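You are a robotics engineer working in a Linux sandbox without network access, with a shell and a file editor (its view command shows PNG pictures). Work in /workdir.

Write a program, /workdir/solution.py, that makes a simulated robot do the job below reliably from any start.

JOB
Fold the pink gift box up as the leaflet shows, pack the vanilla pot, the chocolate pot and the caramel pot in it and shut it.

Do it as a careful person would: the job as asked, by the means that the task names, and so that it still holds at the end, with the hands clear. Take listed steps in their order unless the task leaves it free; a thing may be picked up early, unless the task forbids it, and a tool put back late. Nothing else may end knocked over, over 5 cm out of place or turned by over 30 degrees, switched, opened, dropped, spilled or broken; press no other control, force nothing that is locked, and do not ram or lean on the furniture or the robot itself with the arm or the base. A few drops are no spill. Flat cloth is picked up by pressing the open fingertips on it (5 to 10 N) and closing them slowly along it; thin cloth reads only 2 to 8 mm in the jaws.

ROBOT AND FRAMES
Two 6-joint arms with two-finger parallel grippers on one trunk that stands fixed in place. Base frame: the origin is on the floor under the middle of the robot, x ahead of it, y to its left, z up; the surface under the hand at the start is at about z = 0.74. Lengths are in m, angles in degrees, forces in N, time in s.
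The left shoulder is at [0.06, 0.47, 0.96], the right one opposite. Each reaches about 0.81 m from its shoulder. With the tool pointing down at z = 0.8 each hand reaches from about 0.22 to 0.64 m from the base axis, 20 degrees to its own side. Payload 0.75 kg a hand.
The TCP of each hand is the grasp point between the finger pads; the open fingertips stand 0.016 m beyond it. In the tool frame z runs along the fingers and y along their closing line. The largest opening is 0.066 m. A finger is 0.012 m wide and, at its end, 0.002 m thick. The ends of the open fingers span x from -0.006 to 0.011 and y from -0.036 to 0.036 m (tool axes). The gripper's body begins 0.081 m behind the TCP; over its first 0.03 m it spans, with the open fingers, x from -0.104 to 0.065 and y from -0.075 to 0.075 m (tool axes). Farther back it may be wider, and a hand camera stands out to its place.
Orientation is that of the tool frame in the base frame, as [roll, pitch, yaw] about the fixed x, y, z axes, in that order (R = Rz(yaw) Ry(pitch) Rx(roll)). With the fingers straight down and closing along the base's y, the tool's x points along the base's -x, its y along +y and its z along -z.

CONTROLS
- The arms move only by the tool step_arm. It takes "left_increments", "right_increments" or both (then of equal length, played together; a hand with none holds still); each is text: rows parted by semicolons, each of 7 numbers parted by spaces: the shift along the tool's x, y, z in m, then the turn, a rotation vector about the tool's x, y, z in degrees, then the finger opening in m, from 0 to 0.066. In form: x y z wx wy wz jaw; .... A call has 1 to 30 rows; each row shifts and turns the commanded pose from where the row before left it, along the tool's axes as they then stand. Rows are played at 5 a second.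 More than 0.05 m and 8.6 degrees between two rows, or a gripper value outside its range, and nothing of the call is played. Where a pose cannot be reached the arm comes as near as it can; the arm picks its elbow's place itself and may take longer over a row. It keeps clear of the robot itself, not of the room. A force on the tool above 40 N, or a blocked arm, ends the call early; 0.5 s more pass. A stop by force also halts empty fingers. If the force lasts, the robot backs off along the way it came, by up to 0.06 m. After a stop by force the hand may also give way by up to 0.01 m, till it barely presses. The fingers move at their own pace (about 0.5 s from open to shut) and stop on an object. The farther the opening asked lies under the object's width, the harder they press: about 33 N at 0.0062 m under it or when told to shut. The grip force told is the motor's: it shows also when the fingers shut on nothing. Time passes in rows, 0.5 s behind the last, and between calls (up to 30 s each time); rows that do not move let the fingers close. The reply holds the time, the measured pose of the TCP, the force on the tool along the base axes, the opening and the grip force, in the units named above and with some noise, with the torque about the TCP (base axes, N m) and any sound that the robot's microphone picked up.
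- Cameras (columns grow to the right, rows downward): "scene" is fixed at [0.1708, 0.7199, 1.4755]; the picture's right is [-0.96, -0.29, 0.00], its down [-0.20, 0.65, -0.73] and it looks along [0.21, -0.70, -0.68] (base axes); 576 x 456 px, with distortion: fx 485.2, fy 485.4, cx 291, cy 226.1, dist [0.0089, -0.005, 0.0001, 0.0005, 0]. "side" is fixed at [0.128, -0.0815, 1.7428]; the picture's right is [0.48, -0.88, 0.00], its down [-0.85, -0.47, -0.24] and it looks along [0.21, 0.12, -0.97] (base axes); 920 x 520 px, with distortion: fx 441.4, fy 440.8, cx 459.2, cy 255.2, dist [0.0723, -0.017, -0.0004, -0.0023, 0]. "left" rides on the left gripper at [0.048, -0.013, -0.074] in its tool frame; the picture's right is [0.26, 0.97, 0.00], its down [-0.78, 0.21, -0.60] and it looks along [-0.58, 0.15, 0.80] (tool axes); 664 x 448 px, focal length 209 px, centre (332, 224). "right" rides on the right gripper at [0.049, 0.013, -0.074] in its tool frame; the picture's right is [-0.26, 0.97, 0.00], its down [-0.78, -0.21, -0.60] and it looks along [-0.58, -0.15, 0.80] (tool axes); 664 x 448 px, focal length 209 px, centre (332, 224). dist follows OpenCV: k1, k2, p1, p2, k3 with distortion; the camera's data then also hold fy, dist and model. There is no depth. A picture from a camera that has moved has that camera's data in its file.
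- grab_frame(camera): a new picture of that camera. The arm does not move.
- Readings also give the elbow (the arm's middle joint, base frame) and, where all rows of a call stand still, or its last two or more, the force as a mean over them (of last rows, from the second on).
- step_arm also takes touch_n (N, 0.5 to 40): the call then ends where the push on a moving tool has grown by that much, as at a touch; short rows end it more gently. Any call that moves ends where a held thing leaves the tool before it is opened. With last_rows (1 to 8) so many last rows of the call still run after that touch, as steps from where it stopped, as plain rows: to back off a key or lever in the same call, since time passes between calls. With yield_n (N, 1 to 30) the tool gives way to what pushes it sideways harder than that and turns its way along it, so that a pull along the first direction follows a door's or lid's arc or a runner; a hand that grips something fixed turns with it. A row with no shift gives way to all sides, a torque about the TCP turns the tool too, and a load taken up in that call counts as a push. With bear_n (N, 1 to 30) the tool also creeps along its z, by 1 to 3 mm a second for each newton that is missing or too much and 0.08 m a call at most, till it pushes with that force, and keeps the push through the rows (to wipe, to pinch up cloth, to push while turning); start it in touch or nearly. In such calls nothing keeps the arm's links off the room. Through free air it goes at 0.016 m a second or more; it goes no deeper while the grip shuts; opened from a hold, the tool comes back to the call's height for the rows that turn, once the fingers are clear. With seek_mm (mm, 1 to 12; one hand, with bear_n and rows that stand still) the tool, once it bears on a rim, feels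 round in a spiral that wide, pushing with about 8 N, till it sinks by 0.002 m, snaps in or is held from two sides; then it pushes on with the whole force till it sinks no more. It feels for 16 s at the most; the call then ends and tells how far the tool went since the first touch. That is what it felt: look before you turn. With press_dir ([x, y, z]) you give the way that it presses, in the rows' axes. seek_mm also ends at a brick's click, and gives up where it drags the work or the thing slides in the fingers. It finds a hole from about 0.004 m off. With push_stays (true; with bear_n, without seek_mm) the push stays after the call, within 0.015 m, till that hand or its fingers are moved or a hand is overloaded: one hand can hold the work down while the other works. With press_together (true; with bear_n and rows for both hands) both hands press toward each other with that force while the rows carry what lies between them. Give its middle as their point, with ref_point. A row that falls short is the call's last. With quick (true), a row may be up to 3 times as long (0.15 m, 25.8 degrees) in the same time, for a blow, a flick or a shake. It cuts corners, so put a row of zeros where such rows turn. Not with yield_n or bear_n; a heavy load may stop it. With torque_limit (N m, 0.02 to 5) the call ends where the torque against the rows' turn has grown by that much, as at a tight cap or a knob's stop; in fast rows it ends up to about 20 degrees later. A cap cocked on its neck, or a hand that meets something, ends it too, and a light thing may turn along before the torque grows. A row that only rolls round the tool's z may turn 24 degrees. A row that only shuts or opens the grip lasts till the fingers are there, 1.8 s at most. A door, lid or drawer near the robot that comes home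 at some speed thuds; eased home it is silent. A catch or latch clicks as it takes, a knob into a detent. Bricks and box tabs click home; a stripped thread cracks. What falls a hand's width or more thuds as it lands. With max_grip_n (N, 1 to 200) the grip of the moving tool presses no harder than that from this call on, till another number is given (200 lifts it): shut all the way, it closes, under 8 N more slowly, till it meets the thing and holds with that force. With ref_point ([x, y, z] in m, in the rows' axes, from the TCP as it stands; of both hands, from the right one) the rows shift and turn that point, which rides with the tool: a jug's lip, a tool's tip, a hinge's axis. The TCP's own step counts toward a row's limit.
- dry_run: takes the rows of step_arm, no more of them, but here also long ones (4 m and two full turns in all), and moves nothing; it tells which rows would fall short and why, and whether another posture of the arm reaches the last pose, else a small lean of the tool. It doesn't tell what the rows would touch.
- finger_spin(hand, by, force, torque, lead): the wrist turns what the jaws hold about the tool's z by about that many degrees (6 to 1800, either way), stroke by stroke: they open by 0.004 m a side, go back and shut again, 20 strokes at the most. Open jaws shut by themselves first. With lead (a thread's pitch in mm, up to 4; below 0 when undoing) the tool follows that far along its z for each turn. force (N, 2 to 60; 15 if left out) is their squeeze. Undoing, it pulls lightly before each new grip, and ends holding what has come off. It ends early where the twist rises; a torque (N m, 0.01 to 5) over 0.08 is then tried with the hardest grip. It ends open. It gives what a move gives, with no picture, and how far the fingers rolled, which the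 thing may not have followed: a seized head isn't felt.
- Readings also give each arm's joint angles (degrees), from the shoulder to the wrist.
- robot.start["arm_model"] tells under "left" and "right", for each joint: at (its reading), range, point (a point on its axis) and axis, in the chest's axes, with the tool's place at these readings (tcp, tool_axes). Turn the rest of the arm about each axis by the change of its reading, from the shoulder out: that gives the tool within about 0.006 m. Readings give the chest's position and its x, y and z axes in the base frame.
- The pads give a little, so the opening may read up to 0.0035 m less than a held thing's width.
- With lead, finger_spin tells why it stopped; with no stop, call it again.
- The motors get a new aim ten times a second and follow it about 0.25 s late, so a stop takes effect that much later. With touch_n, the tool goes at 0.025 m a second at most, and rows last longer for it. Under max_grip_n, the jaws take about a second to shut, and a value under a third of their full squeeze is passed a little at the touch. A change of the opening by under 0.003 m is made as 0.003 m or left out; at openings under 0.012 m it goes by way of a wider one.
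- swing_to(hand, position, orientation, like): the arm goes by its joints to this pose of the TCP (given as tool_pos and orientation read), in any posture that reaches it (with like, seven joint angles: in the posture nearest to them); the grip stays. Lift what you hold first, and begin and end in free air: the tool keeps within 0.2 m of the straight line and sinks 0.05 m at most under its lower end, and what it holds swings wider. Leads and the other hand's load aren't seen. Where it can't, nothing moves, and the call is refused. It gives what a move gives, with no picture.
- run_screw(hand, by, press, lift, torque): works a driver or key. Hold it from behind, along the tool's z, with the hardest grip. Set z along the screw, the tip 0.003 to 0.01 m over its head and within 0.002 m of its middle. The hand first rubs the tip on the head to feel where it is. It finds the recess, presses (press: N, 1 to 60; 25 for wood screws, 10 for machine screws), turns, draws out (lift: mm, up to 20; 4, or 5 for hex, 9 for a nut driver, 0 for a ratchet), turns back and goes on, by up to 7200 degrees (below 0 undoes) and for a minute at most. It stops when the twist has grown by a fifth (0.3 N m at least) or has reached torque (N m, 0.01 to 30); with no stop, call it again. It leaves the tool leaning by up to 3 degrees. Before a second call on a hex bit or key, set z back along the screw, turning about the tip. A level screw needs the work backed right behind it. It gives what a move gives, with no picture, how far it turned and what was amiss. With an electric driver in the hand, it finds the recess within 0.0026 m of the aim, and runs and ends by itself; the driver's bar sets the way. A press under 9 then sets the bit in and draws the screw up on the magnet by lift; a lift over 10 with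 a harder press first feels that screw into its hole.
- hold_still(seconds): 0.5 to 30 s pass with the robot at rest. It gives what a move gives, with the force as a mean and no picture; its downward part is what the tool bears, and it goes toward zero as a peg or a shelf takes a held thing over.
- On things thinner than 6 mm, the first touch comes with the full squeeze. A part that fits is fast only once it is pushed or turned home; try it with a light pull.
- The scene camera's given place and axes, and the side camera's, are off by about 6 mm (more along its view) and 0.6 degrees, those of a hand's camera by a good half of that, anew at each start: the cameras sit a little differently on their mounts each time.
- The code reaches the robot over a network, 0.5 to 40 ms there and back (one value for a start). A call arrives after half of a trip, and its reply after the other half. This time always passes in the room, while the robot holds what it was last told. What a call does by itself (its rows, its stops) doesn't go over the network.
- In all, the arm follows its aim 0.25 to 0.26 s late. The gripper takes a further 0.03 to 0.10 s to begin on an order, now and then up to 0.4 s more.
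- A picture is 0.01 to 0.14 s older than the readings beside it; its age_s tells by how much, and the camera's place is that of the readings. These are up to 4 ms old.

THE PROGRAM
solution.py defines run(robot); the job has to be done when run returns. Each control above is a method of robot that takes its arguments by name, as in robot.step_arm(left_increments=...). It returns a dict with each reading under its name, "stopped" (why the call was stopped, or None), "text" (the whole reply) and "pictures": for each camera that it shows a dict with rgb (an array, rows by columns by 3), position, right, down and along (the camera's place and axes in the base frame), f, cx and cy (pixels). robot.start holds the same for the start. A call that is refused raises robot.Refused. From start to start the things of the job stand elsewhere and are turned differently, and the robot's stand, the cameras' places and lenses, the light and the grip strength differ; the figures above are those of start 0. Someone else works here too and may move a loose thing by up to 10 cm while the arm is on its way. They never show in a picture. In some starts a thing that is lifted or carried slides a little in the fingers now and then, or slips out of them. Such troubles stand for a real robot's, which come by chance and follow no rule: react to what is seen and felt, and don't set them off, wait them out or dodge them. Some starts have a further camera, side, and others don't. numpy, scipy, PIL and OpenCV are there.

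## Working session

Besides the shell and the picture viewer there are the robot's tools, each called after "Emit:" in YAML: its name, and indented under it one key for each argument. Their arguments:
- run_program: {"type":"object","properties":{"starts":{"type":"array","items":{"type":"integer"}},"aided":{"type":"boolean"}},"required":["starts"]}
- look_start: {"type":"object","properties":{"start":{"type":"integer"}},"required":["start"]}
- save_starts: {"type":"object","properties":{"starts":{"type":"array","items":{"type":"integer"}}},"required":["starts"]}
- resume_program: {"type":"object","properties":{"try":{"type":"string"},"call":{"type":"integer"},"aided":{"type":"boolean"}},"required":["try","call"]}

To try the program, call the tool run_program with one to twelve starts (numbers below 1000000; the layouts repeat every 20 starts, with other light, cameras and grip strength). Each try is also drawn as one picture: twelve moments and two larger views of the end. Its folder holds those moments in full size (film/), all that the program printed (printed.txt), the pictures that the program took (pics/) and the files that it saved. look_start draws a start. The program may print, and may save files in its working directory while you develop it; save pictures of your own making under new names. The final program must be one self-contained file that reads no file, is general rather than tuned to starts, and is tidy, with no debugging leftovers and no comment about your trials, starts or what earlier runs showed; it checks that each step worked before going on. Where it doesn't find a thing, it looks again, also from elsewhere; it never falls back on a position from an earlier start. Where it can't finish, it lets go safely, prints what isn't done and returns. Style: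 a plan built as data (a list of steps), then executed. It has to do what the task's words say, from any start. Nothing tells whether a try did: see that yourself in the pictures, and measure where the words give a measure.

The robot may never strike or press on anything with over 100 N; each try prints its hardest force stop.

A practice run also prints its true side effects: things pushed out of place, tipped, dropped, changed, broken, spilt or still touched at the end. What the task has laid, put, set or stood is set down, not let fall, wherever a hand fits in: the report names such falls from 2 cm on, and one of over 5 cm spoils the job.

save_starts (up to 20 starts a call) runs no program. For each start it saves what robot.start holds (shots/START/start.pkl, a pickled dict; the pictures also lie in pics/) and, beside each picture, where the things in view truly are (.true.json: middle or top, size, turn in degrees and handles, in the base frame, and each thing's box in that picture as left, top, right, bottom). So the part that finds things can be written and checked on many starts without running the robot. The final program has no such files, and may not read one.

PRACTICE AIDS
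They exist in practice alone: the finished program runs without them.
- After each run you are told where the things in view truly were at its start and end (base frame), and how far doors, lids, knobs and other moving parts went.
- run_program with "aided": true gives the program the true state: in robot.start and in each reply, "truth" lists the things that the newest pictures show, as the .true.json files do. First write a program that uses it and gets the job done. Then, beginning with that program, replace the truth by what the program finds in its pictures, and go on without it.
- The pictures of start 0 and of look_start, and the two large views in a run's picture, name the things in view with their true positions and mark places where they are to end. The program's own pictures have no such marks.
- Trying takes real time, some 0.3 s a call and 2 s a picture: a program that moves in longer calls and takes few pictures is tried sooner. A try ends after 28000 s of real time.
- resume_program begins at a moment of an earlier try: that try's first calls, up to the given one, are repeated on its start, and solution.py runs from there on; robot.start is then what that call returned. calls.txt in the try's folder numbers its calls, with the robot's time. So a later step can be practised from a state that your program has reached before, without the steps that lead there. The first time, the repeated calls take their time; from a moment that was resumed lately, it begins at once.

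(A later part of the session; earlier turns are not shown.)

```bash
cd /workdir; cat src/p2_vision.py
```

```text
from p1_model import *


# ---------------------------------------------------------------- seeing

class Picture:
    """One camera picture, with the arms' state at that moment."""

    def __init__(self, camera, data, joints, jaws):
        self.camera, self.rgb, self.joints, self.jaws = camera, data["rgb"], joints, jaws
        axes = Rotation.from_matrix(np.c_[data["right"], data["down"], data["along"]]).as_matrix()
        self.told = frame(data["position"], axes)
        self.focal = np.array([data["f"], data.get("fy", data["f"])])
        self.centre = np.array([data["cx"], data["cy"]]) - 0.5
        self.lens = data.get("dist", np.zeros(5))
        self.size = np.array(self.rgb.shape[1::-1])
        red, green, blue = cv2.split(np.log(cv2.GaussianBlur(self.rgb.astype(np.float32), (0, 0), 0.7) + 8))
        self.light = (red + green + blue) / 3
        self.hue = cv2.merge([red - green, blue - green])
        self.pink = self.pinkness()
        self.colour = cv2.merge([self.light, red - green, blue - green])
        self.clear, self.matches = None, np.zeros((0, 2), int)

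    def pinkness(self):
        """0 to 1 for each pixel, scaled to the card's colour in this picture."""
        magenta, blue = self.hue.sum(2), self.hue[..., 1]
        sure = (magenta > 0.25) & (blue > 0.03) & (self.hue[..., 0] > 0.1) & (self.light > 4.2)
        level = np.median(magenta[sure]) if sure.sum() > 200 else 0.45
        return np.clip((magenta + 0.1) / (0.85 * level + 0.1), 0, 1).astype(np.float32)

    def project(self, pose, points):
        local = apply(inv(pose), points)
        depth = local[..., 2]
        x, y = np.moveaxis(np.clip(local[..., :2] / np.maximum(depth, 1e-3)[..., None], -30, 30), -1, 0)
        k1, k2, p1, p2, _ = self.lens
        r2 = np.minimum(x * x + y * y, 2.5)
        gain = 1 + k1 * r2 + k2 * r2 * r2
        bent = np.stack([x * gain + 2 * p1 * x * y + p2 * (r2 + 2 * x * x),
                         y * gain + 2 * p2 * x * y + p1 * (r2 + 2 * y * y)], -1)
        return bent * self.focal + self.centre, depth

    def ray(self, pose, pixels):
        matrix = np.array([[self.focal[0], 0, self.centre[0]], [0, self.focal[1], self.centre[1]], [0, 0, 1]])
        flat = cv2.undistortPoints(np.array(pixels, float).reshape(-1, 1, 2), matrix, np.array(self.lens, float))
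        return np.c_[flat[:, 0], np.ones(len(flat))] @ pose[:3, :3].T

    def fill(self, mask, pose, points, value=1):
        """Paint the convex hull of the points, cut off in front of the lens."""
        depth = apply(inv(pose), points)[:, 2] - 0.008
        ahead, behind = depth > 0, depth <= 0
        if ahead.any():
            share = depth[ahead][:, None] / (depth[ahead][:, None] - depth[behind])
            cuts = points[ahead][:, None] + share[..., None] * (points[behind] - points[ahead][:, None])
            pixels = self.project(pose, np.vstack([points[ahead], cuts.reshape(-1, 3)]))[0]
            cv2.fillConvexPoly(mask, cv2.convexHull(np.round(pixels).astype(np.int32)), value)


def sample(image, pixels, outside=0.0):
    pixels = np.asarray(pixels, np.float32)
    shape = pixels.shape[:-1]
    pixels = pixels.reshape(shape[0], -1, 2)
    values = cv2.remap(image, pixels, None, cv2.INTER_LINEAR, borderMode=cv2.BORDER_CONSTANT, borderValue=outside)
    return values.reshape(shape + image.shape[2:])


def strongest(score, offsets, window):
    """Sub-pixel place and height of the best peak in each row, near ones preferred."""
    rows = np.arange(len(score))[:, None]
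    near = np.exp(-0.5 * (offsets / (0.7 * window[:, None])) ** 2) * (np.abs(offsets) <= window[:, None])
    best = (score * near).argmax(1)[:, None]
    around = np.clip(best + np.arange(-3, 4), 0, len(offsets) - 1)
    peak = score[rows, around].max(1)
    weight = np.maximum(score[rows, around] - 0.5 * peak[:, None], 0) + 1e-9
    return (weight * offsets[around]).sum(1) / weight.sum(1), peak


Fit = namedtuple("Fit", "score match belief found")


class Tracker:
    """One Gaussian estimate of the box's place and folds, the joints' offsets and the cameras' mounts."""
    BOX, FOLDS = np.arange(6), np.arange(6, 22)
    OFFSETS = {"left": np.arange(22, 28), "right": np.arange(28, 34)}
    PLAY = {"left": np.arange(34, 40), "right": np.arange(40, 46)}
    MOUNT = {name: np.arange(46, 52) + 6 * i for i, name in enumerate(("left", "right", "scene", "side"))}
    PLAY_SPREAD = np.r_[[0.6 * MM] * 3, np.radians([0.15] * 3)]

    def __init__(self, chains):
        self.chains, self.pots, self.loose = chains, {}, BROAD.copy()
        self.x, spread = np.zeros(70), np.full(70, 1e-4)
        self.x[2], spread[2] = TABLE_Z, 1 * MM
        for hand in HANDS:
            spread[self.OFFSETS[hand]] = np.radians([0.9, 0.6, 0.9, 1.8, 2.0, 2.0])
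            spread[self.PLAY[hand]] = self.PLAY_SPREAD
            spread[self.MOUNT[hand]] = np.r_[[3.5 * MM] * 3, np.radians([0.25] * 3)]
        for name in ("scene", "side"):
            spread[self.MOUNT[name]] = np.r_[5 * MM, 5 * MM, 12 * MM, np.radians([0.5] * 3)]
        self.cov = np.diag(spread ** 2)

    # ---- what is believed

    def box(self):
        return frame(self.x[:3], turn((0, 0, self.x[5])) @ turn((self.x[3], self.x[4], 0)))

    def desk(self):
        """The box's frame as it would lie flat on the table."""
        return frame(self.x[:3], turn((0, 0, self.x[5])))

    def poses(self):
        return panel_poses(self.box(), self.x[self.FOLDS])

    def faces(self):
        return folded(self.poses(), FACE_POINT, FACE_PANEL)

    def angle(self, name):
        return np.degrees(self.x[5 + INDEX[name]])

    def tool(self, hand, joints):
        return self.chains[hand].forward(joints + self.x[self.OFFSETS[hand]])[0] @ nudge(self.x[self.PLAY[hand]])

    def eye(self, picture):
        name = picture.camera
        if name not in HANDS:
            return picture.told @ nudge(self.x[self.MOUNT[name]])
        mount = inv(self.chains[name].forward(picture.joints[name])[0]) @ picture.told
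        return self.tool(name, picture.joints[name]) @ mount @ nudge(self.x[self.MOUNT[name]])

    # ---- changing the belief by hand

    def belief(self):
        return self.x.copy(), self.cov.copy()

    def believe(self, belief):
        self.x, self.cov = (part.copy() for part in belief)

    def reset(self, indices, spread, values=None):
        self.cov[indices, :] = self.cov[:, indices] = 0
        self.cov[indices, indices] = np.square(spread)
        if values is not None:
            self.x[indices] = values

    def expect(self, name, angle, spread):
        self.reset(5 + INDEX[name], np.radians(spread), np.radians(angle))

    def lock(self, name, angle):
        self.expect(name, angle, 0.7)
        self.loose[INDEX[name] - 1] = False

    def bent_folds(self):
        return [p.name for p, loose in zip(PANELS[1:], self.loose) if loose and abs(self.angle(p.name)) > 8]

    def loosen(self, shift):
        """The box may have slid by about that much (m), and its loose folds may have crept."""
        self.cov[[0, 1, 5], [0, 1, 5]] += np.square([shift, shift, shift / 0.12])
        creep = np.where(np.abs(self.x[self.FOLDS]) > np.radians(8), 1.5, 0.6) * self.loose
        self.cov[self.FOLDS, self.FOLDS] += np.radians(creep) ** 2

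    # ---- measuring

    def clear_view(self, picture, pots=()):
        """1 where neither an arm nor one of these pots can be in the picture."""
        eye, mask = self.eye(picture), np.zeros(picture.size[::-1], np.uint8)
        for hand in HANDS:
            tool, parts = self.tool(hand, picture.joints[hand]), hand_parts(picture.jaws[hand])
            for part in parts[:5] if hand == picture.camera else parts:
                picture.fill(mask, eye, apply(tool, part))
            if hand != picture.camera:
                points = self.chains[hand].forward(picture.joints[hand] + self.x[self.OFFSETS[hand]])[1]
                cube = lattice(*[(-0.033, 0.033)] * 3)
                for a, b in ((1, 2), (2, 4), (4, 5)):
                    picture.fill(mask, eye, np.vstack([points[a] + cube, points[b] + cube]))
        for cap in pots:
            picture.fill(mask, eye, cap + POT_SKIN)
        return (1 - cv2.dilate(mask, np.ones((7, 7), np.uint8))).astype(np.float32)

    def rims_in_view(self, picture, only=None):
        """The visible border points: place, pixel, way across the edge, panel, and whether card lies behind."""
        eye, poses = self.eye(picture), self.poses()
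        keep = np.ones(len(RIM_PANEL), bool) if only is None else only[RIM_PANEL]
        panel, joined, pose = RIM_PANEL[keep], RIM_JOINED[keep], poses[RIM_PANEL[keep]]
        point = folded(poses, RIM_POINT[keep], panel)
        out, normal = np.einsum("nij,nj->ni", pose[:, :3, :3], RIM_OUT[keep]), pose[:, :3, 2]
        sight = unit(eye[:3, 3] - point)
        facing = (sight * normal).sum(1)
        other = poses[joined][:, :3, 2]
        flat = (joined >= 0) & ((normal * other).sum(1) > np.cos(np.radians(25)))
        hollow = (joined >= 0) & (facing > 0) & ((sight * other).sum(1) > 0)
        hits = ray_hits(poses, eye[:3, 3], point - out * MM)
        hits[panel, np.arange(len(panel))] = np.inf
        point = point + np.sign(facing)[:, None] * normal * CARD / 2
        pixel, depth = picture.project(eye, point)
        along = unit(picture.project(eye, point + np.cross(out, normal) * MM)[0] - pixel)
        across = np.c_[along[:, 1], -along[:, 0]]
        across *= np.sign(((picture.project(eye, point + out * MM)[0] - pixel) * across).sum(1))[:, None]
        seen = (~flat & ~hollow & (hits.min(0) > 1) & (np.abs(facing) > 0.05) & (depth > 0.02)
                & (np.abs(pixel - picture.size / 2) < picture.size / 2 - 3).all(1))
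        point, pixel, across, panel, depth = (a[seen] for a in (point, pixel, across, panel, depth))
        if not seen.any():
            return point, pixel, across, panel, np.zeros(0, bool)
        beyond = eye[:3, 3] + picture.ray(eye, pixel + 3 * across) * depth[:, None]
        return point, pixel, across, panel, np.isfinite(ray_hits(poses, eye[:3, 3], beyond).min(0))

    @staticmethod
    def edge_scores(picture, pixel, across, on_card, offsets):
        """How much each place along each search line looks like a border of the card."""
        step = offsets[1] - offsets[0]
        gap = int(round(2.5 / step))
        wide = offsets[0] + step * (np.arange(len(offsets) + gap) - gap / 2)
        line = pixel[:, None] + wide[None, :, None] * across[:, None]
        side = np.c_[across[:, 1], -across[:, 0]][:, None] * 1.5
        pink, light = (sum(sample(image, line + k * side) for k in (-1, 0, 1)) / 3
                       for image in (picture.pink, picture.light))
        free = sample(picture.clear, line) > 0.99
        usable = free[:, gap:] & free[:, :-gap]
        colour = np.maximum(pink[:, :-gap] - pink[:, gap:], 0)
        shade = np.abs(light[:, :-gap] - light[:, gap:]) * (pink[:, :-gap] > 0.55)
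        return np.where(on_card[:, None], np.tanh(shade * 5), colour) * usable, usable

    @staticmethod
    def leverage(picture, eye, point, across):
        """Rows that turn a twist of the point into its shift in pixels across the edge."""
        pixel = picture.project(eye, point)[0]
        slope = np.stack([((picture.project(eye, point + d * 1e-5)[0] - pixel) * across).sum(1) / 1e-5
                          for d in np.eye(3)], 1)
        return np.c_[np.cross(point, slope), slope]

    def box_rows(self, picture, point, across, panel):
        name, eye, poses = picture.camera, self.eye(picture), self.poses()
        lever = self.leverage(picture, eye, point, across)
        rows = np.zeros((len(point), len(self.x)))
        rows[:, :3] = lever[:, 3:]
        rows[:, 3:6] = lever @ twists_of(self.desk())[3:].T
        for i, fold in enumerate(PANELS[1:], 1):
            axis = poses[i][:3, :3] @ fold.axis
            rows[:, 5 + i] = lever @ np.r_[axis, np.cross(apply(poses[i], fold.pivot), axis)] * CARRIES[i, panel]
        rows[:, self.MOUNT[name]] = -lever @ twists_of(eye).T
        if name in HANDS:
            tool, points, axes = self.chains[name].forward(picture.joints[name] + self.x[self.OFFSETS[name]])
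            rows[:, self.OFFSETS[name]] = -lever @ np.c_[axes, np.cross(points, axes)].T
            rows[:, self.PLAY[name]] = -lever @ twists_of(tool).T
        return rows

    def window(self, rows, cov, widest):
        return np.clip(2.5 * np.sqrt(((rows @ cov) * rows).sum(1)), 3, widest)

    def measure_box(self, picture, cov, widest):
        point, pixel, across, panel, on_card = self.rims_in_view(picture)
        if not len(point):
            return np.zeros((0, len(self.x))), np.zeros(0), np.zeros(0), np.zeros(0)
        rows = self.box_rows(picture, point, across, panel)
        window = self.window(rows, cov, widest)
        offsets = np.arange(-np.ceil(window.max()), np.ceil(window.max()) + 0.1, 0.5)
        score, usable = self.edge_scores(picture, pixel, across, on_card, offsets)
        shift, peak = strongest(score, offsets, window)
        weight = (peak > 0.25) * np.where(on_card, 0.5, 1.0) * np.minimum(peak * 2, 1)
        picture.matches = np.c_[panel, (weight > 0) & (np.abs(shift) < 2)][usable[:, len(offsets) // 2] & ~on_card]
        return rows, shift, weight, window

    def measure_fingers(self, picture, cov, widest):
        """The fingers' own edges tell how the hand's camera sits on its mount."""
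        hand = picture.camera
        eye, tool = self.eye(picture), self.tool(hand, picture.joints[hand])
        share = np.linspace(0, 1, 10)[:, None]
        jaw = np.array([0, picture.jaws[hand] / 2, 0])
        parts = [(((a + share * (b - a)) + jaw) * (1, s, 1), np.tile((b - a) * (1, s, 1), (10, 1)),
                  np.tile((jaw + (2 * MM, 4 * MM, -8 * MM)) * (1, s, 1), (10, 1)))
                 for a, b in FINGER_EDGES for s in (-1, 1)]
        point, along, core = (np.vstack(column) for column in zip(*parts))
        pixel = picture.project(eye, apply(tool, point))[0]
        along = unit(picture.project(eye, apply(tool, point + along * 0.01))[0] - pixel)
        across = np.c_[along[:, 1], -along[:, 0]]
        across *= np.sign(((pixel - picture.project(eye, apply(tool, core))[0]) * across).sum(1))[:, None]
        rows = np.zeros((len(point), len(self.x)))
        rows[:, self.MOUNT[hand]] = -self.leverage(picture, eye, apply(tool, point), across) @ twists_of(eye).T
        window = self.window(rows, cov, widest)
        offsets = np.arange(-np.ceil(window.max()), np.ceil(window.max()) + 0.1, 0.5)
        red = cv2.GaussianBlur(picture.rgb[..., 0].astype(np.float32), (0, 0), 0.6)
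        inner, outer = (sample(red, pixel[:, None] + (offsets + d)[None, :, None] * across[:, None]) for d in (-1, 1))
        shift, peak = strongest(np.maximum(outer - inner, 0), offsets, window)
        return rows, shift, (peak > 25) * 2.0, window

    def fit(self, pictures, measure, widths):
        """Iterated, outlier-proof update of the belief from the edges that measure finds."""
        prior, cov = self.x.copy(), self.cov.copy()
        scale = np.sqrt(np.diag(cov))
        known = inv(cov / np.outer(scale, scale))
        for widest in widths:
            rows, shift, weight, window = (np.concatenate(c) for c in zip(*(measure(p, cov, widest) for p in pictures)))
            rows, change = rows * scale, np.zeros(len(scale))
            for tightness in (1.0, 0.7, 0.45, 0.3, 0.3, 0.3):
                slack = np.maximum(window * tightness, 0.8)
                trust = weight / (1 + ((shift - rows @ change) / slack) ** 2) ** 2 / (4 * slack ** 2)
                total = known + rows.T @ (rows * trust[:, None])
                change = np.linalg.solve(total, rows.T @ (trust * shift) - known @ ((self.x - prior) / scale))
            self.x = self.x + change * scale
        self.cov = inv(total) * np.outer(scale, scale)
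        self.cov = (self.cov + self.cov.T) / 2

    def seat_camera(self, picture):
        self.fit([picture], self.measure_fingers, (20, 10, 5, 3, 3))

    def update(self, pictures, widest=30):
        """Fit the belief to the pictures. Gives the share of the box's outline that is where it is believed."""
        for picture in pictures:
            if picture.camera in HANDS:
                self.reset(self.PLAY[picture.camera], self.PLAY_SPREAD, 0)
            picture.clear = self.clear_view(picture, self.pots.values())
        widths = [w for w in (45, 45, 30, 30, 20, 20, 12, 12, 7, 5, 3, 3, 3) if w <= widest]
        self.fit(pictures, self.measure_box, widths)
        matches = np.concatenate([picture.matches[:, 1] for picture in pictures])
        return (matches.sum() + 8) / (len(matches) + 8)

    # ---- searching

    def search_box(self, pictures, cell=5 * MM, layer=15 * MM):
        """Put the box, folded as believed, where on the table it covers the most pink."""
        shape = apply(inv(self.desk()), self.faces())[::3]
        xs, ys, rim = np.arange(-0.12, 0.86, cell), np.arange(-0.5, 0.72, cell), 60
        zs = TABLE_Z + np.arange(0, shape[:, 2].max() + layer, layer)
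        points = lattice(xs, ys, zs).reshape(len(xs), len(ys), len(zs), 3)
        worth = sum(sample((2 * p.pink - 1.1) * self.clear_view(p), p.project(self.eye(p), points)[0]) for p in pictures)
        worth, found = np.ascontiguousarray(np.moveaxis(worth, 2, 0)), []
        for yaw in np.radians(np.arange(-180, 1, 3)):
            cells = np.round(shape @ turn(yaw * W).T / (cell, cell, layer)).astype(int)
            cover = sum(worth[max(k, 0), rim + i:i - rim, rim + j:j - rim] for i, j, k in cells)
            i, j = np.unravel_index(cover.argmax(), cover.shape)
            found.append((cover.max(), xs[rim + i], ys[rim + j], yaw))
        self.reset([0, 1, 5], [10 * MM, 10 * MM, np.radians(3)], max(found)[1:])

    def agreement(self, picture):
        """How well the belief fits the picture: borders that are there, less card that is not."""
        pixel, depth = picture.project(self.eye(picture), self.faces())
        missing = (sample(picture.pink, pixel) < 0.4) * sample(picture.clear, pixel)
        score = -0.5 * missing[depth > 0.02].sum()
        _, pixel, across, _, on_card = self.rims_in_view(picture)
        if len(pixel):
            edges, usable = self.edge_scores(picture, pixel, across, on_card, np.arange(-2, 2.1, 0.5))
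            score += ((edges.max(1) - 0.3) * usable.all(1)).sum()
        return score

    def locate(self, pictures, likely, former):
        """Update the belief after work on some folds. Each lies at its likely angle or, if that doesn't fit,
        is sought from there to its former one. Gives the score, the share of the outline found, and the belief."""
        start = self.belief()

        def trial(angles):
            self.believe(start)
            for name, angle in angles.items():
                self.expect(name, angle, 5)
            match = self.update(pictures)
            odds = sum(3 * np.log(1 + ((self.angle(name) - angle) / 8) ** 2) for name, angle in likely.items())
            found = np.concatenate([picture.matches for picture in pictures])
            return Fit(sum(map(self.agreement, pictures)) - odds, match, self.belief(), found)

        best = trial(likely)
        for name in sorted(likely, key=INDEX.get):
            own = best.found[best.found[:, 0] == INDEX[name], 1]
            if len(own) < 12 or own.mean() < 0.85 or best.match < 0.8:
                self.believe(best.belief)
                angles, (low, high) = {other: self.angle(other) for other in likely}, sorted((former[name], likely[name]))
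                others = [trial({**angles, name: angle}) for angle in ramp(low - 20, high + 12, 13)]
                best = max([best] + others, key=lambda fit: fit.score)
        self.believe(best.belief)
        return best

    def caps_in(self, picture, middle, reach):
        """Round, evenly coloured pot caps around a point and at its height: (score, place, colour)."""
        steps = np.arange(-reach - 0.03, reach + 0.03, MM)
        points = middle + lattice(steps, steps, [0]).reshape(len(steps), len(steps), 3)
        pixel, depth = picture.project(self.eye(picture), points)
        colour, clear = sample(picture.colour, pixel), sample(self.clear_view(picture), pixel) * (depth > 0.02)
        own = cv2.blur(colour, (15, 15))

        def beside(image, way):
            return cv2.warpAffine(image, np.c_[np.eye(2), -way[1::-1] / MM], clear.shape)

        total, seen = np.zeros((2,) + clear.shape, np.float32)
        for way in RING:
            inner, outer = (beside(colour, way * (POT_RADIUS + gap)) for gap in (-2.5 * MM, 1.5 * MM))
            visible = beside(clear, way * POT_RADIUS).astype(np.float32)
            rim = np.tanh(norm(inner - outer, axis=2) / 0.15)
            total += visible * rim / (1 + (norm(inner - own, axis=2) / 0.2) ** 4)
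            seen += visible
        score = cv2.GaussianBlur(total / np.maximum(seen, 18) * clear, (0, 0), 1)
        peaks = (score > 0.4) & (score == cv2.dilate(score, np.ones((25, 25))))
        return [(score[i, j], points[i, j], own[i, j]) for i, j in np.argwhere(peaks)]
```

```bash
cd /workdir; cat src/p4_worker.py src/p5_skills.py
```

```text
from p3_arm import *


# ---------------------------------------------------------------- working at the box

def tool_axes(yaw=0.0, lean_u=0.0, lean_v=0.0):
    """Tool axes in the box frame. At yaw 0 the jaws close along u with the camera in front;
    the leans (degrees) tip the gripper's body toward +u and +v."""
    return turn(np.radians([-lean_v, lean_u, 0.0])) @ turn(np.radians(yaw + 90) * W) @ np.diag([-1.0, 1, -1])


def axes_from(body, camera):
    """Tool axes with the gripper's body in one direction from the tips, and its camera toward another."""
    z = -unit(body)
    x = unit(camera - z * (camera @ z))
    return np.c_[x, np.cross(z, x), z]


def jaw_line(axes, toward):
    """The closing line of the jaws, pointing that way."""
    return axes[:, 1] * np.sign(axes[:, 1] @ toward)


class Aim(namedtuple("Aim", "point axes jaw push", defaults=(None, 0))):
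    """A waypoint in the box frame (mm): the point midway between the fingertips, the tool's axes,
    the opening (None keeps it) and the push (N; a number pushes down)."""

    def moved(self, u=0, v=0, w=0):
        return self._replace(point=np.add(self.point, (u, v, w)))

    def back(self, length):
        return self._replace(point=self.point - length * self.axes[:, 2])

    def opened(self, jaw):
        return self._replace(jaw=jaw)

    def pushing(self, push):
        return self._replace(push=push)


class Worker(Rig):
    """Moves and looks, all relative to the box."""
    PARKING = {LEFT: (0.31, 0.39, 0.90), RIGHT: (0.31, -0.15, 0.92)}
    LEAST_MATCH = 0.68

    def __init__(self, robot):
        super().__init__(robot)
        self.engaged = dict.fromkeys(HANDS)
        self.packed = []
        for hand in HANDS:
            self.anchor(hand)

    def angle(self, name):
        return self.tracker.angle(name)

    def width(self, hand):
        return self.arms[hand].width / MM

    def spot(self, aim):
        desk = self.tracker.desk()
        push = -aim.push * W if np.isscalar(aim.push) else desk[:3, :3] @ aim.push
        return Spot(desk @ frame(np.multiply(aim.point, MM), aim.axes), None if aim.jaw is None else aim.jaw * MM, push)

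    def aim_at(self, pose):
        pose = inv(self.tracker.desk()) @ pose
        return Aim(pose[:3, 3] / MM, pose[:3, :3])

    def here(self, hand):
        return self.aim_at(self.tip(hand))

    def gap_to(self, hand, aim):
        return norm(self.here(hand).point - aim.point)

    def reaches(self, hand, aim):
        pose = self.spot(aim).pose
        return self.joints_for(hand, pose, self.chains[hand].posture(pose @ inv(TIP)))[1] < MM

    # ---- moving

    def both(self, ways, step=25, swing=5.5, slack=5, **options):
        """Straight moves of one or both hands through their aims, in steps of that many mm and degrees."""
        paths = {}
        for hand, way in ways.items():
            paths[hand], miss = self.straight_path(hand, [self.spot(aim) for aim in way], step * MM, swing)
            if miss > slack * MM:
                raise Trouble(f"the {hand} hand cannot reach there")
        self.play(paths, **options)

    def go(self, hand, *aims, **options):
        self.both({hand: aims}, **options)

    def glide(self, hand, *aims, **options):
        """A move that meets nothing but air or a loose flap."""
        self.go(hand, *aims, free=True, **options)

    def settle(self, hand, *aims, tries=1, **options):
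        """Glide, then make good what is left of the error."""
        self.glide(hand, *aims, **options)
        for _ in range(tries):
            if self.gap_to(hand, aims[-1]) > 0.8:
                self.glide(hand, aims[-1])

    def squeeze(self, hand, jaw, rows=4, **options):
        """Move the jaws alone."""
        arm = self.arms[hand]
        arm.jaw = jaw * MM
        self.send(**{hand + "_increments": "; ".join([f"0 0 0 0 0 0 {arm.jaw:.4f}"] * rows)}, **options)

    def pinch(self, hands, aim_for):
        """Shut the jaws on a sheet of card, and check that it is between them."""
        self.both({hand: [aim_for(hand).opened(jaw) for jaw in (22, 12, 4, 0, 0, 0)] for hand in hands}, max_grip_n=200)
        for hand in hands:
            self.engaged[hand] = "pinch"
            if not 0.4 < self.width(hand) < 4:
                raise Trouble(f"the {hand} hand missed the card")

    def bear_down(self, hand, aim, reading):
        """Push down harder and harder, till the force reads that much or something clicks."""
        push, clicks = 12, self.clicks
        for _ in range(5):
            self.go(hand, *[aim.pushing(push)] * 4)
            missing = reading - norm(self.arms[hand].force)
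            if missing < 2 or self.clicks > clicks:
                break
            push += min(0.6 * missing, 7)

    def withdraw(self, hand, length=70, wider=16):
        """Open the jaws a little and draw the hand back along its fingers."""
        if self.engaged[hand]:
            self.engaged[hand] = None
            here, jaw = self.here(hand), min(self.width(hand) + wider, 66)
            self.go(hand, here.opened(jaw), here, here.back(10), here.back(length), slack=np.inf, max_grip_n=200)

    def obstacles(self, hand):
        other = self.arms[OTHER[hand]]
        parts = np.vstack([(part[:, None] + part).reshape(-1, 3) / 2 for part in hand_parts(other.width)])
        return np.vstack([self.tracker.faces(), apply(self.tracker.tool(other.hand, other.joints), parts)]
                         + [cap + POT_SKIN for cap in self.tracker.pots.values()])

    def parking(self, hand):
        axes = turn(-np.pi / 2 * W) @ tool_axes(0, -8 if hand == LEFT else 8)
        return self.aim_at(frame(self.PARKING[hand], axes)).opened(66)

    def travel(self, hand, aim):
        """A long way through free air, by the shortest of some routes that keeps well off everything."""
        self.withdraw(hand)
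        other = OTHER[hand]
        if not self.engaged[other] and SIDE[hand] * (aim.point - self.here(other).point)[0] < 110:
            self.park(other)
        here, points, best = self.here(hand), self.obstacles(hand), (np.inf, None)
        for detour, height in lattice((0, 1), (0, 100, 140, 180, 220)):
            rise, drop = (a.moved(w=max(height - a.point[2], 0)) for a in (here, aim))
            way = [rise] + [self.parking(hand)] * int(detour) + [drop, aim]
            path, miss = self.joint_path(hand, [self.spot(a) for a in way])
            if miss > 5 * MM:
                continue
            gaps = np.array([clearance(self.tracker.tool(hand, joints), jaw, points) for joints, jaw, _ in path]) / MM
            best = min(best, (len(path) + (np.maximum(20 - gaps, 0) ** 2).sum() / 10, path), key=lambda b: b[0])
            if gaps.min() > 20:
                break
        if best[1] is None:
            raise Trouble(f"the {hand} hand cannot reach there")
        self.play({hand: best[1]}, free=True)
        if self.gap_to(hand, aim) > 6:
            self.anchor(hand)
            self.glide(hand, aim)

    def park(self, hand):
        if self.gap_to(hand, self.parking(hand)) > 20:
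            self.travel(hand, self.parking(hand))

    def approach(self, hand, aim, folds=()):
        """Travel to a place near the work and look from there; follow the box if it has moved."""
        for _ in range(3):
            self.travel(hand, aim)
            self.look(hand, folds={name: self.angle(name) for name in folds})
            if self.gap_to(hand, aim) < 15:
                return
        raise Trouble("the box keeps moving")

    def hold_floor(self, hand, aim):
        """Pin the box to the table with one shut hand."""
        if self.engaged[hand] != "floor" or self.gap_to(hand, aim) > 8:
            self.travel(hand, aim.moved(w=100).pushing(0))
            self.engaged[hand] = "floor"
            self.glide(hand, aim.moved(w=14).pushing(0))
            self.go(hand, aim.moved(w=0.5).pushing(0), aim, step=6)

    def slide_box(self, place, press, drag=0.0):
        """With both hands on it, slide the box to a place (x, y), squared to the robot."""
        tracker = self.tracker
        goal = frame((*place, tracker.x[2]), turn(-np.pi / 2 * W))
        holds = {hand: self.here(hand) for hand in HANDS}
        for _ in range(2):
            start = tracker.desk()
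            shares = np.linspace(0, 1, int(distance(start, goal, 5 * MM, 1.5)) + 2)
            paths = {}
            for hand, hold in holds.items():
                local = frame(hold.point * MM, hold.axes)
                push = unit((goal @ local - start @ local)[:3, 3]) * drag - press * W
                way = [Spot(between(start, goal, share) @ local, None, push) for share in shares]
                paths[hand] = self.straight_path(hand, way + [Spot(goal @ local, None, -press * W)])[0]
            self.play(paths)
            left, right = (self.tip(hand)[:3, 3] for hand in HANDS)
            span, held = right - left, holds[RIGHT].point - holds[LEFT].point
            yaw = np.arctan2(span[1], span[0]) - np.arctan2(held[1], held[0])
            middle = (left + right - turn(yaw * W) @ (holds[LEFT].point + holds[RIGHT].point) * MM) / 2
            tracker.reset([0, 1, 5], [3 * MM, 3 * MM, 0.03], [*middle[:2], yaw])
            if distance(tracker.desk(), goal, 4 * MM, 1.5) < 1:
                break

    # ---- looking

    def look(self, *cameras, folds=()):
        """Bring the belief up to date. Folds that were just worked on come with their likely angles.
        If the box is not as believed, all cameras look and the whole table is searched."""
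        tracker, pictures = self.tracker, [self.picture(camera) for camera in cameras]
        tracker.loosen(2 * MM)
        likely, former, before = dict(folds), {name: self.angle(name) for name in folds}, tracker.belief()
        if tracker.locate(pictures, likely, former).match < self.LEAST_MATCH:
            pictures += [self.picture(camera) for camera in (*HANDS, "scene") if camera not in cameras]
            fits = []
            for guess in [None, likely] + [former] * bool(folds):
                tracker.believe(before)
                if guess is not None:
                    for name, angle in guess.items():
                        tracker.expect(name, angle, 5)
                    tracker.search_box(pictures)
                fits.append(tracker.locate(pictures, guess or likely, likely if guess is former else former))
            tracker.believe(max(fits, key=lambda fit: fit.score).belief)
        return pictures[0]

    def inspect(self, hand, **folds):
        """After work on some folds: draw back and see where they have come to rest."""
        self.withdraw(hand)
        if self.width(hand) < 60:
            self.glide(hand, self.here(hand).opened(66), slack=np.inf)
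        self.look(hand, "scene", folds={name.replace("_", " "): angle for name, angle in folds.items()})
from p4_worker import *


# ---------------------------------------------------------------- the flat blank

FOLDING_PLACE, PACKING_PLACE = (0.346, 0.176), (0.346, 0.06)
SET_SECONDS = 8
FLOOR_HOLDS = {"flat": Aim((75, 25, 1), tool_axes(-70, 22, -10), 0, 14),
               RIGHT: Aim((75, -8, 1), tool_axes(180, 22, -10), 0, 16),
               LEFT: Aim((-55, 0, 1), tool_axes(90, -8, -3), 0, 14)}


def find_blank(job):
    """Find the flat blank and set the cameras by it; from the parking places if it doesn't show from here."""
    tracker = job.tracker
    for attempt in range(2):
        pictures = [job.picture(camera) for camera in (*HANDS, "scene")]
        before = tracker.belief()
        for picture in pictures[:2]:
            tracker.seat_camera(picture)
        tracker.search_box(pictures)
        if tracker.update(pictures, 45) > 0.7:
            return
        tracker.believe(before)
        job.both({hand: [job.parking(hand).moved(w=60 + 40 * attempt)] for hand in HANDS}, slack=np.inf)
    raise Trouble("the blank is not in sight")


def off_place(job, place, shift, swing):
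    """Whether the box lies farther than that from a place, or more turned than that from square."""
    return distance(job.tracker.desk(), frame((*place, TABLE_Z), turn(-np.pi / 2 * W)), shift, swing) > 1


def drag_blank(job):
    """Slide the blank under two shut hands to where both arms reach all of it."""
    def hold(hand):
        aims = [Aim((142 * SIDE[hand], 0, 1.5), tool_axes(0, lean * SIDE[hand], 3), 0)
                for lean in ((8, 20, 32) if hand == LEFT else (18, 26, 34, 42))]
        return next((aim for aim in aims if job.reaches(hand, aim.moved(w=100))), aims[-1])

    for hand in HANDS:
        if job.angle("front") > 5:
            job.travel(hand, hold(hand).moved(w=100).opened(66))
    for _ in range(8):
        holds = {hand: hold(hand) for hand in HANDS}
        for height, jaw in ((100, 66), (30, 40)):
            job.both({hand: [aim.moved(w=height).opened(jaw)] for hand, aim in holds.items()}, free=True, slack=30)
            before = job.tracker.desk()
            job.look(*HANDS)
            if height == 30 and not off_place(job, FOLDING_PLACE, 7 * MM, 2.5):
                return
            if distance(job.tracker.desk(), before, 20 * MM, 6) > 1:
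                job.both({hand: [job.here(hand).moved(w=100 - height)] for hand in HANDS}, slack=30)
                break
        else:
            job.both({hand: [aim.moved(w=12)] for hand, aim in holds.items()}, free=True)
            job.both({hand: [aim, aim.pushing(7)] for hand, aim in holds.items()}, step=6)
            job.slide_box(FOLDING_PLACE, press=7, drag=5)
            job.both({hand: [aim, aim.moved(w=15)] for hand, aim in holds.items()})
    raise Trouble("the blank does not stay in place")


def pry(job, name, edge, outward, roll, grip):
    """Start a flap that lies flat: one fingertip stands on the card, the other nips the flap's
    edge, and the hand rolls about the first."""
    heel = np.array([*edge, 0]) - 65.5 * outward
    upright = tool_axes(90 if outward[1] else 0)

    def aim(width, angle, lift=0):
        way = outward * cos(angle) + W * sin(angle)
        return Aim(heel + way * (2 + width / 2) + lift * W, turn(np.cross(outward, W) * np.radians(angle)) @ upright, width)

    if edge[0] < 0:
        job.hold_floor(RIGHT, FLOOR_HOLDS["flat"])
    else:
        job.park(RIGHT)
    job.approach(LEFT, aim(66, 0, 50))
    for angle in (-1.4, -2.2, -0.8, -2.8):
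        job.settle(LEFT, aim(66, angle, 9), tries=2, max_grip_n=grip)
        job.engaged[LEFT] = "pry"
        job.go(LEFT, aim(66, angle, 1.5), aim(66, angle).pushing(14), step=4)
        press = 14 + np.clip(27 - norm(job.arms[LEFT].force), -5, 5)
        job.go(LEFT, aim(66, angle).pushing(press))
        job.squeeze(LEFT, 42)
        width = job.width(LEFT)
        if width > 56:
            break
        job.go(LEFT, aim(width, angle, 7))
    for angles, least in ((np.r_[ramp(angle, 1, 0.3), ramp(1, 3, 0.5), ramp(3, 14, 1)], 56),
                          (ramp(14, roll, 1.5), 47), ([roll] * 16, 47)):
        if job.width(LEFT) > least:
            job.go(LEFT, *[aim(width - 7 * (a / 42) ** 2, a).opened(42).pushing(press) for a in angles])
            angle = angles[-1]
    width = job.width(LEFT)
    wider = min(width + 7, 66)
    job.go(LEFT, aim(width, angle, 0.5).pushing(0.3 * press), aim(wider, angle, 4), aim(wider, angle, 10),
           aim(wider, angle / 2, 45), aim(66, 0, 70))
    job.engaged[LEFT] = None
    job.inspect(LEFT, **{name: max(angle / 2, 0)})


# ---------------------------------------------------------------- front and back walls, ears

def wall_frame(wall, angle):
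    """The foot of a long wall at that angle, the way up it, and its inner side."""
    way = V if wall == "back" else -V
    return 51 * way + 0.75 * W, way * cos(angle) + W * sin(angle), W * cos(angle) - way * sin(angle)


def fold_front(job):
    """Push the front wall well past upright with one finger, so that it springs back to about upright."""
    axes = tool_axes(90, -20, -3)

    def aim(angle, gap=0, force=0):
        foot, up, inner = wall_frame("front", angle)
        hang = np.interp(angle, [20, 50], [8, 13]) * wall_frame("front", max(angle, 90))[1]
        tip = foot + 55.8 * up - hang - np.interp(angle, [20, 90, 150], [0, 0.75, 3.3]) * inner + 22 * U - gap * V
        return Aim(tip + 33 * jaw_line(axes, V), axes, 66, force * inner + np.interp(angle, [30, 70], [3, 0]) * V * (force > 0))

    job.hold_floor(RIGHT, FLOOR_HOLDS["flat"])
    job.approach(LEFT, aim(job.angle("front"), 7).moved(w=60))
    start = max(job.angle("front"), 13)
    job.glide(LEFT, aim(start, 7).moved(w=15))
    job.settle(LEFT, aim(start, 7))
    job.engaged[LEFT] = "push"
    job.go(LEFT, aim(start, 0, 0.5), step=4)
    job.go(LEFT, *[aim(angle, 0, np.interp(angle, [20, 160], [1, 4])) for angle in ramp(start, 151, 3)])
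    job.wait(SET_SECONDS)
    job.go(LEFT, *[aim(angle, 0, 1) for angle in ramp(151, 100, 4)], aim(95, 8))
    for side in HANDS:
        job.tracker.expect(side + " front ear", -11, 4)
    job.inspect(LEFT, front=86)


def from_left(angle, tilt, rise=0):
    """Tool axes that come from the left at a sheet that slopes up to the back, with the jaws across it."""
    _, up, inner = wall_frame("back", angle)
    return axes_from(cos(rise) * (sin(tilt) * up - cos(tilt) * U) + sin(rise) * inner, up)


def raise_back(job):
    """Slip a finger under the left wing and on under the lid, and swing lid and back wall upright."""
    def aim(angle, u=-80):
        _, up, inner = wall_frame("back", angle)
        axes = from_left(angle, np.interp(angle, [0, 90], [0, 35]), np.interp(angle, [0, 45, 90], [36, 18, 12]))
        return Aim((u, 51, 6 * cos(angle)) + 115 * up + 30 * jaw_line(axes, inner), axes, 60)

    job.hold_floor(RIGHT, FLOOR_HOLDS[RIGHT])
    start = job.angle("back") * (job.angle("back") > 6)
    job.approach(LEFT, aim(start, -168).moved(w=35))
    job.settle(LEFT, aim(start, -160), tries=3)
    job.engaged[LEFT] = "push"
    job.go(LEFT, aim(start), step=8)
    job.go(LEFT, *[aim(angle) for angle in ramp(start, 90, 5)])
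    job.wait(SET_SECONDS)
    job.go(LEFT, *[aim(angle) for angle in ramp(90, 50, 5)], aim(50, -140))
    job.tracker.expect("left wing", job.angle("left wing"), 8)
    job.inspect(LEFT, back=48)


def crease_back(job):
    """Pinch the lid near its hinge and fold the back wall far over; the lid bends back and stays out of the way."""
    def aim(angle, lid, effort=0):
        foot, up, inner = wall_frame("back", angle)
        push = np.interp(angle, [50, 100, 128, 151], [0, 4.5, 4, 0]) * inner - np.interp(angle, [65, 90, 128, 151], [0, 11, 8, 0]) * W
        return Aim(foot + 55.8 * up - 84 * U + 20 * wall_frame("back", angle + lid)[1], from_left(angle + lid, 40), 0, effort * push)

    job.hold_floor(RIGHT, FLOOR_HOLDS[RIGHT])
    job.approach(LEFT, aim(job.angle("back"), job.angle("lid")).opened(60).back(90))
    start, lid = job.angle("back"), job.angle("lid")
    job.engaged[LEFT] = "pinch"
    job.settle(LEFT, aim(start, lid).opened(50))
    job.pinch([LEFT], lambda _: aim(start, lid))
    job.go(LEFT, *[aim(*both, 1) for both in ramp((start, lid), (128, -62), 3)])
    job.park(RIGHT)
    job.go(LEFT, *[aim(*both, 1) for both in ramp((128, -62), (151, -65), 3)])
    job.wait(SET_SECONDS)
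    job.go(LEFT, *[aim(*both) for both in ramp((151, -65), (82, -37), 3)])
    job.withdraw(LEFT, 100, wider=48)
    job.tracker.loosen(4 * MM)
    job.tracker.expect("left wing", 12, 6)
    job.inspect(LEFT, back=80, lid=-37)


def fold_ear(job, hand, wall):
    """Push an ear well past its place with the shut fingers while the other hand pins the floor."""
    name, out = f"{hand} {wall} ear", SIDE[hand] * U

    def aim(angle, gap=0):
        foot, up, inner = wall_frame(wall, job.angle(wall))
        along, outer = out * cos(angle) + inner * sin(angle), out * sin(angle) - inner * cos(angle)
        point = (foot + 103.5 * out + np.interp(angle, [0, 150], [29, 25]) * up
                 + np.interp(angle, [0, 50], [41, 38]) * along + (4.5 + gap) * outer)
        if wall == "front":
            axes = tool_axes(95, SIDE[hand] * 22, np.interp(angle, [0, 130], [0, 4]))
        elif hand == LEFT:
            axes = tool_axes(105, np.interp(angle, [0, 60], [-40, -36]), np.interp(angle, [0, 130], [-10, -20]))
        else:
            axes = tool_axes(70, np.interp(angle, [0, 90], [36, 22]), np.interp(angle, [0, 130], [0, -20]))
        return Aim(point, axes, 0)

    if job.engaged[hand]:
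        job.park(hand)
    job.hold_floor(OTHER[hand], FLOOR_HOLDS[OTHER[hand]])
    job.approach(hand, aim(job.angle(name), 10).back(70).opened(66))
    start = job.angle(name)
    job.glide(hand, aim(start, 10).back(40))
    job.engaged[hand] = "push"
    job.settle(hand, aim(start, 10))
    for first, last in ((start, max(start, 60)), (max(start, 60), 100), (100, 150)):
        job.glide(hand, *[aim(angle) for angle in ramp(first, last, 8)])
    job.wait(SET_SECONDS)
    job.glide(hand, *[aim(angle) for angle in ramp(150, 90, 8)], aim(90, 10))
    job.inspect(hand, **{name: 85, wall: min(job.angle(wall), 78 if wall == "front" else 70)})


def stand_wall(job, wall):
    """Pinch a long wall's left ear and bring the wall upright; the back wall is held there, and with it the box."""
    back = wall == "back"

    def aim(angle):
        foot, up, inner = wall_frame(wall, angle)
        lean = -14 + 0.9 * (92 - angle) if back else 2 - 0.9 * (92 - angle)
        return Aim(foot - 103.5 * U + (9 if back else 30) * up + 32.5 * inner, tool_axes(180, 0, lean), 0)

    job.park(RIGHT)
    job.approach(LEFT, aim(job.angle(wall)).moved(w=95 if back else 75).opened(66), folds=(wall, f"left {wall} ear"))
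    start, end = min(job.angle(wall), 88), 95
    job.engaged[LEFT] = "pinch"
    job.settle(LEFT, *[aim(start).moved(w=height).opened(32) for height in (55, 20, 0)])
    job.pinch([LEFT], lambda _: aim(start))
    job.go(LEFT, *[aim(angle).pushing(4 * (angle - start) / (end - start)) for angle in ramp(start, end, 2)])
    job.tracker.expect(f"left {wall} ear", 90, 2)
    if back:
        job.go(LEFT, job.here(LEFT).pushing(14))
        job.tracker.expect(wall, 92, 2)
        job.engaged[LEFT] = "ear"
    else:
        job.wait(SET_SECONDS)
        job.go(LEFT, aim(90))
        job.inspect(LEFT, front=87)
```

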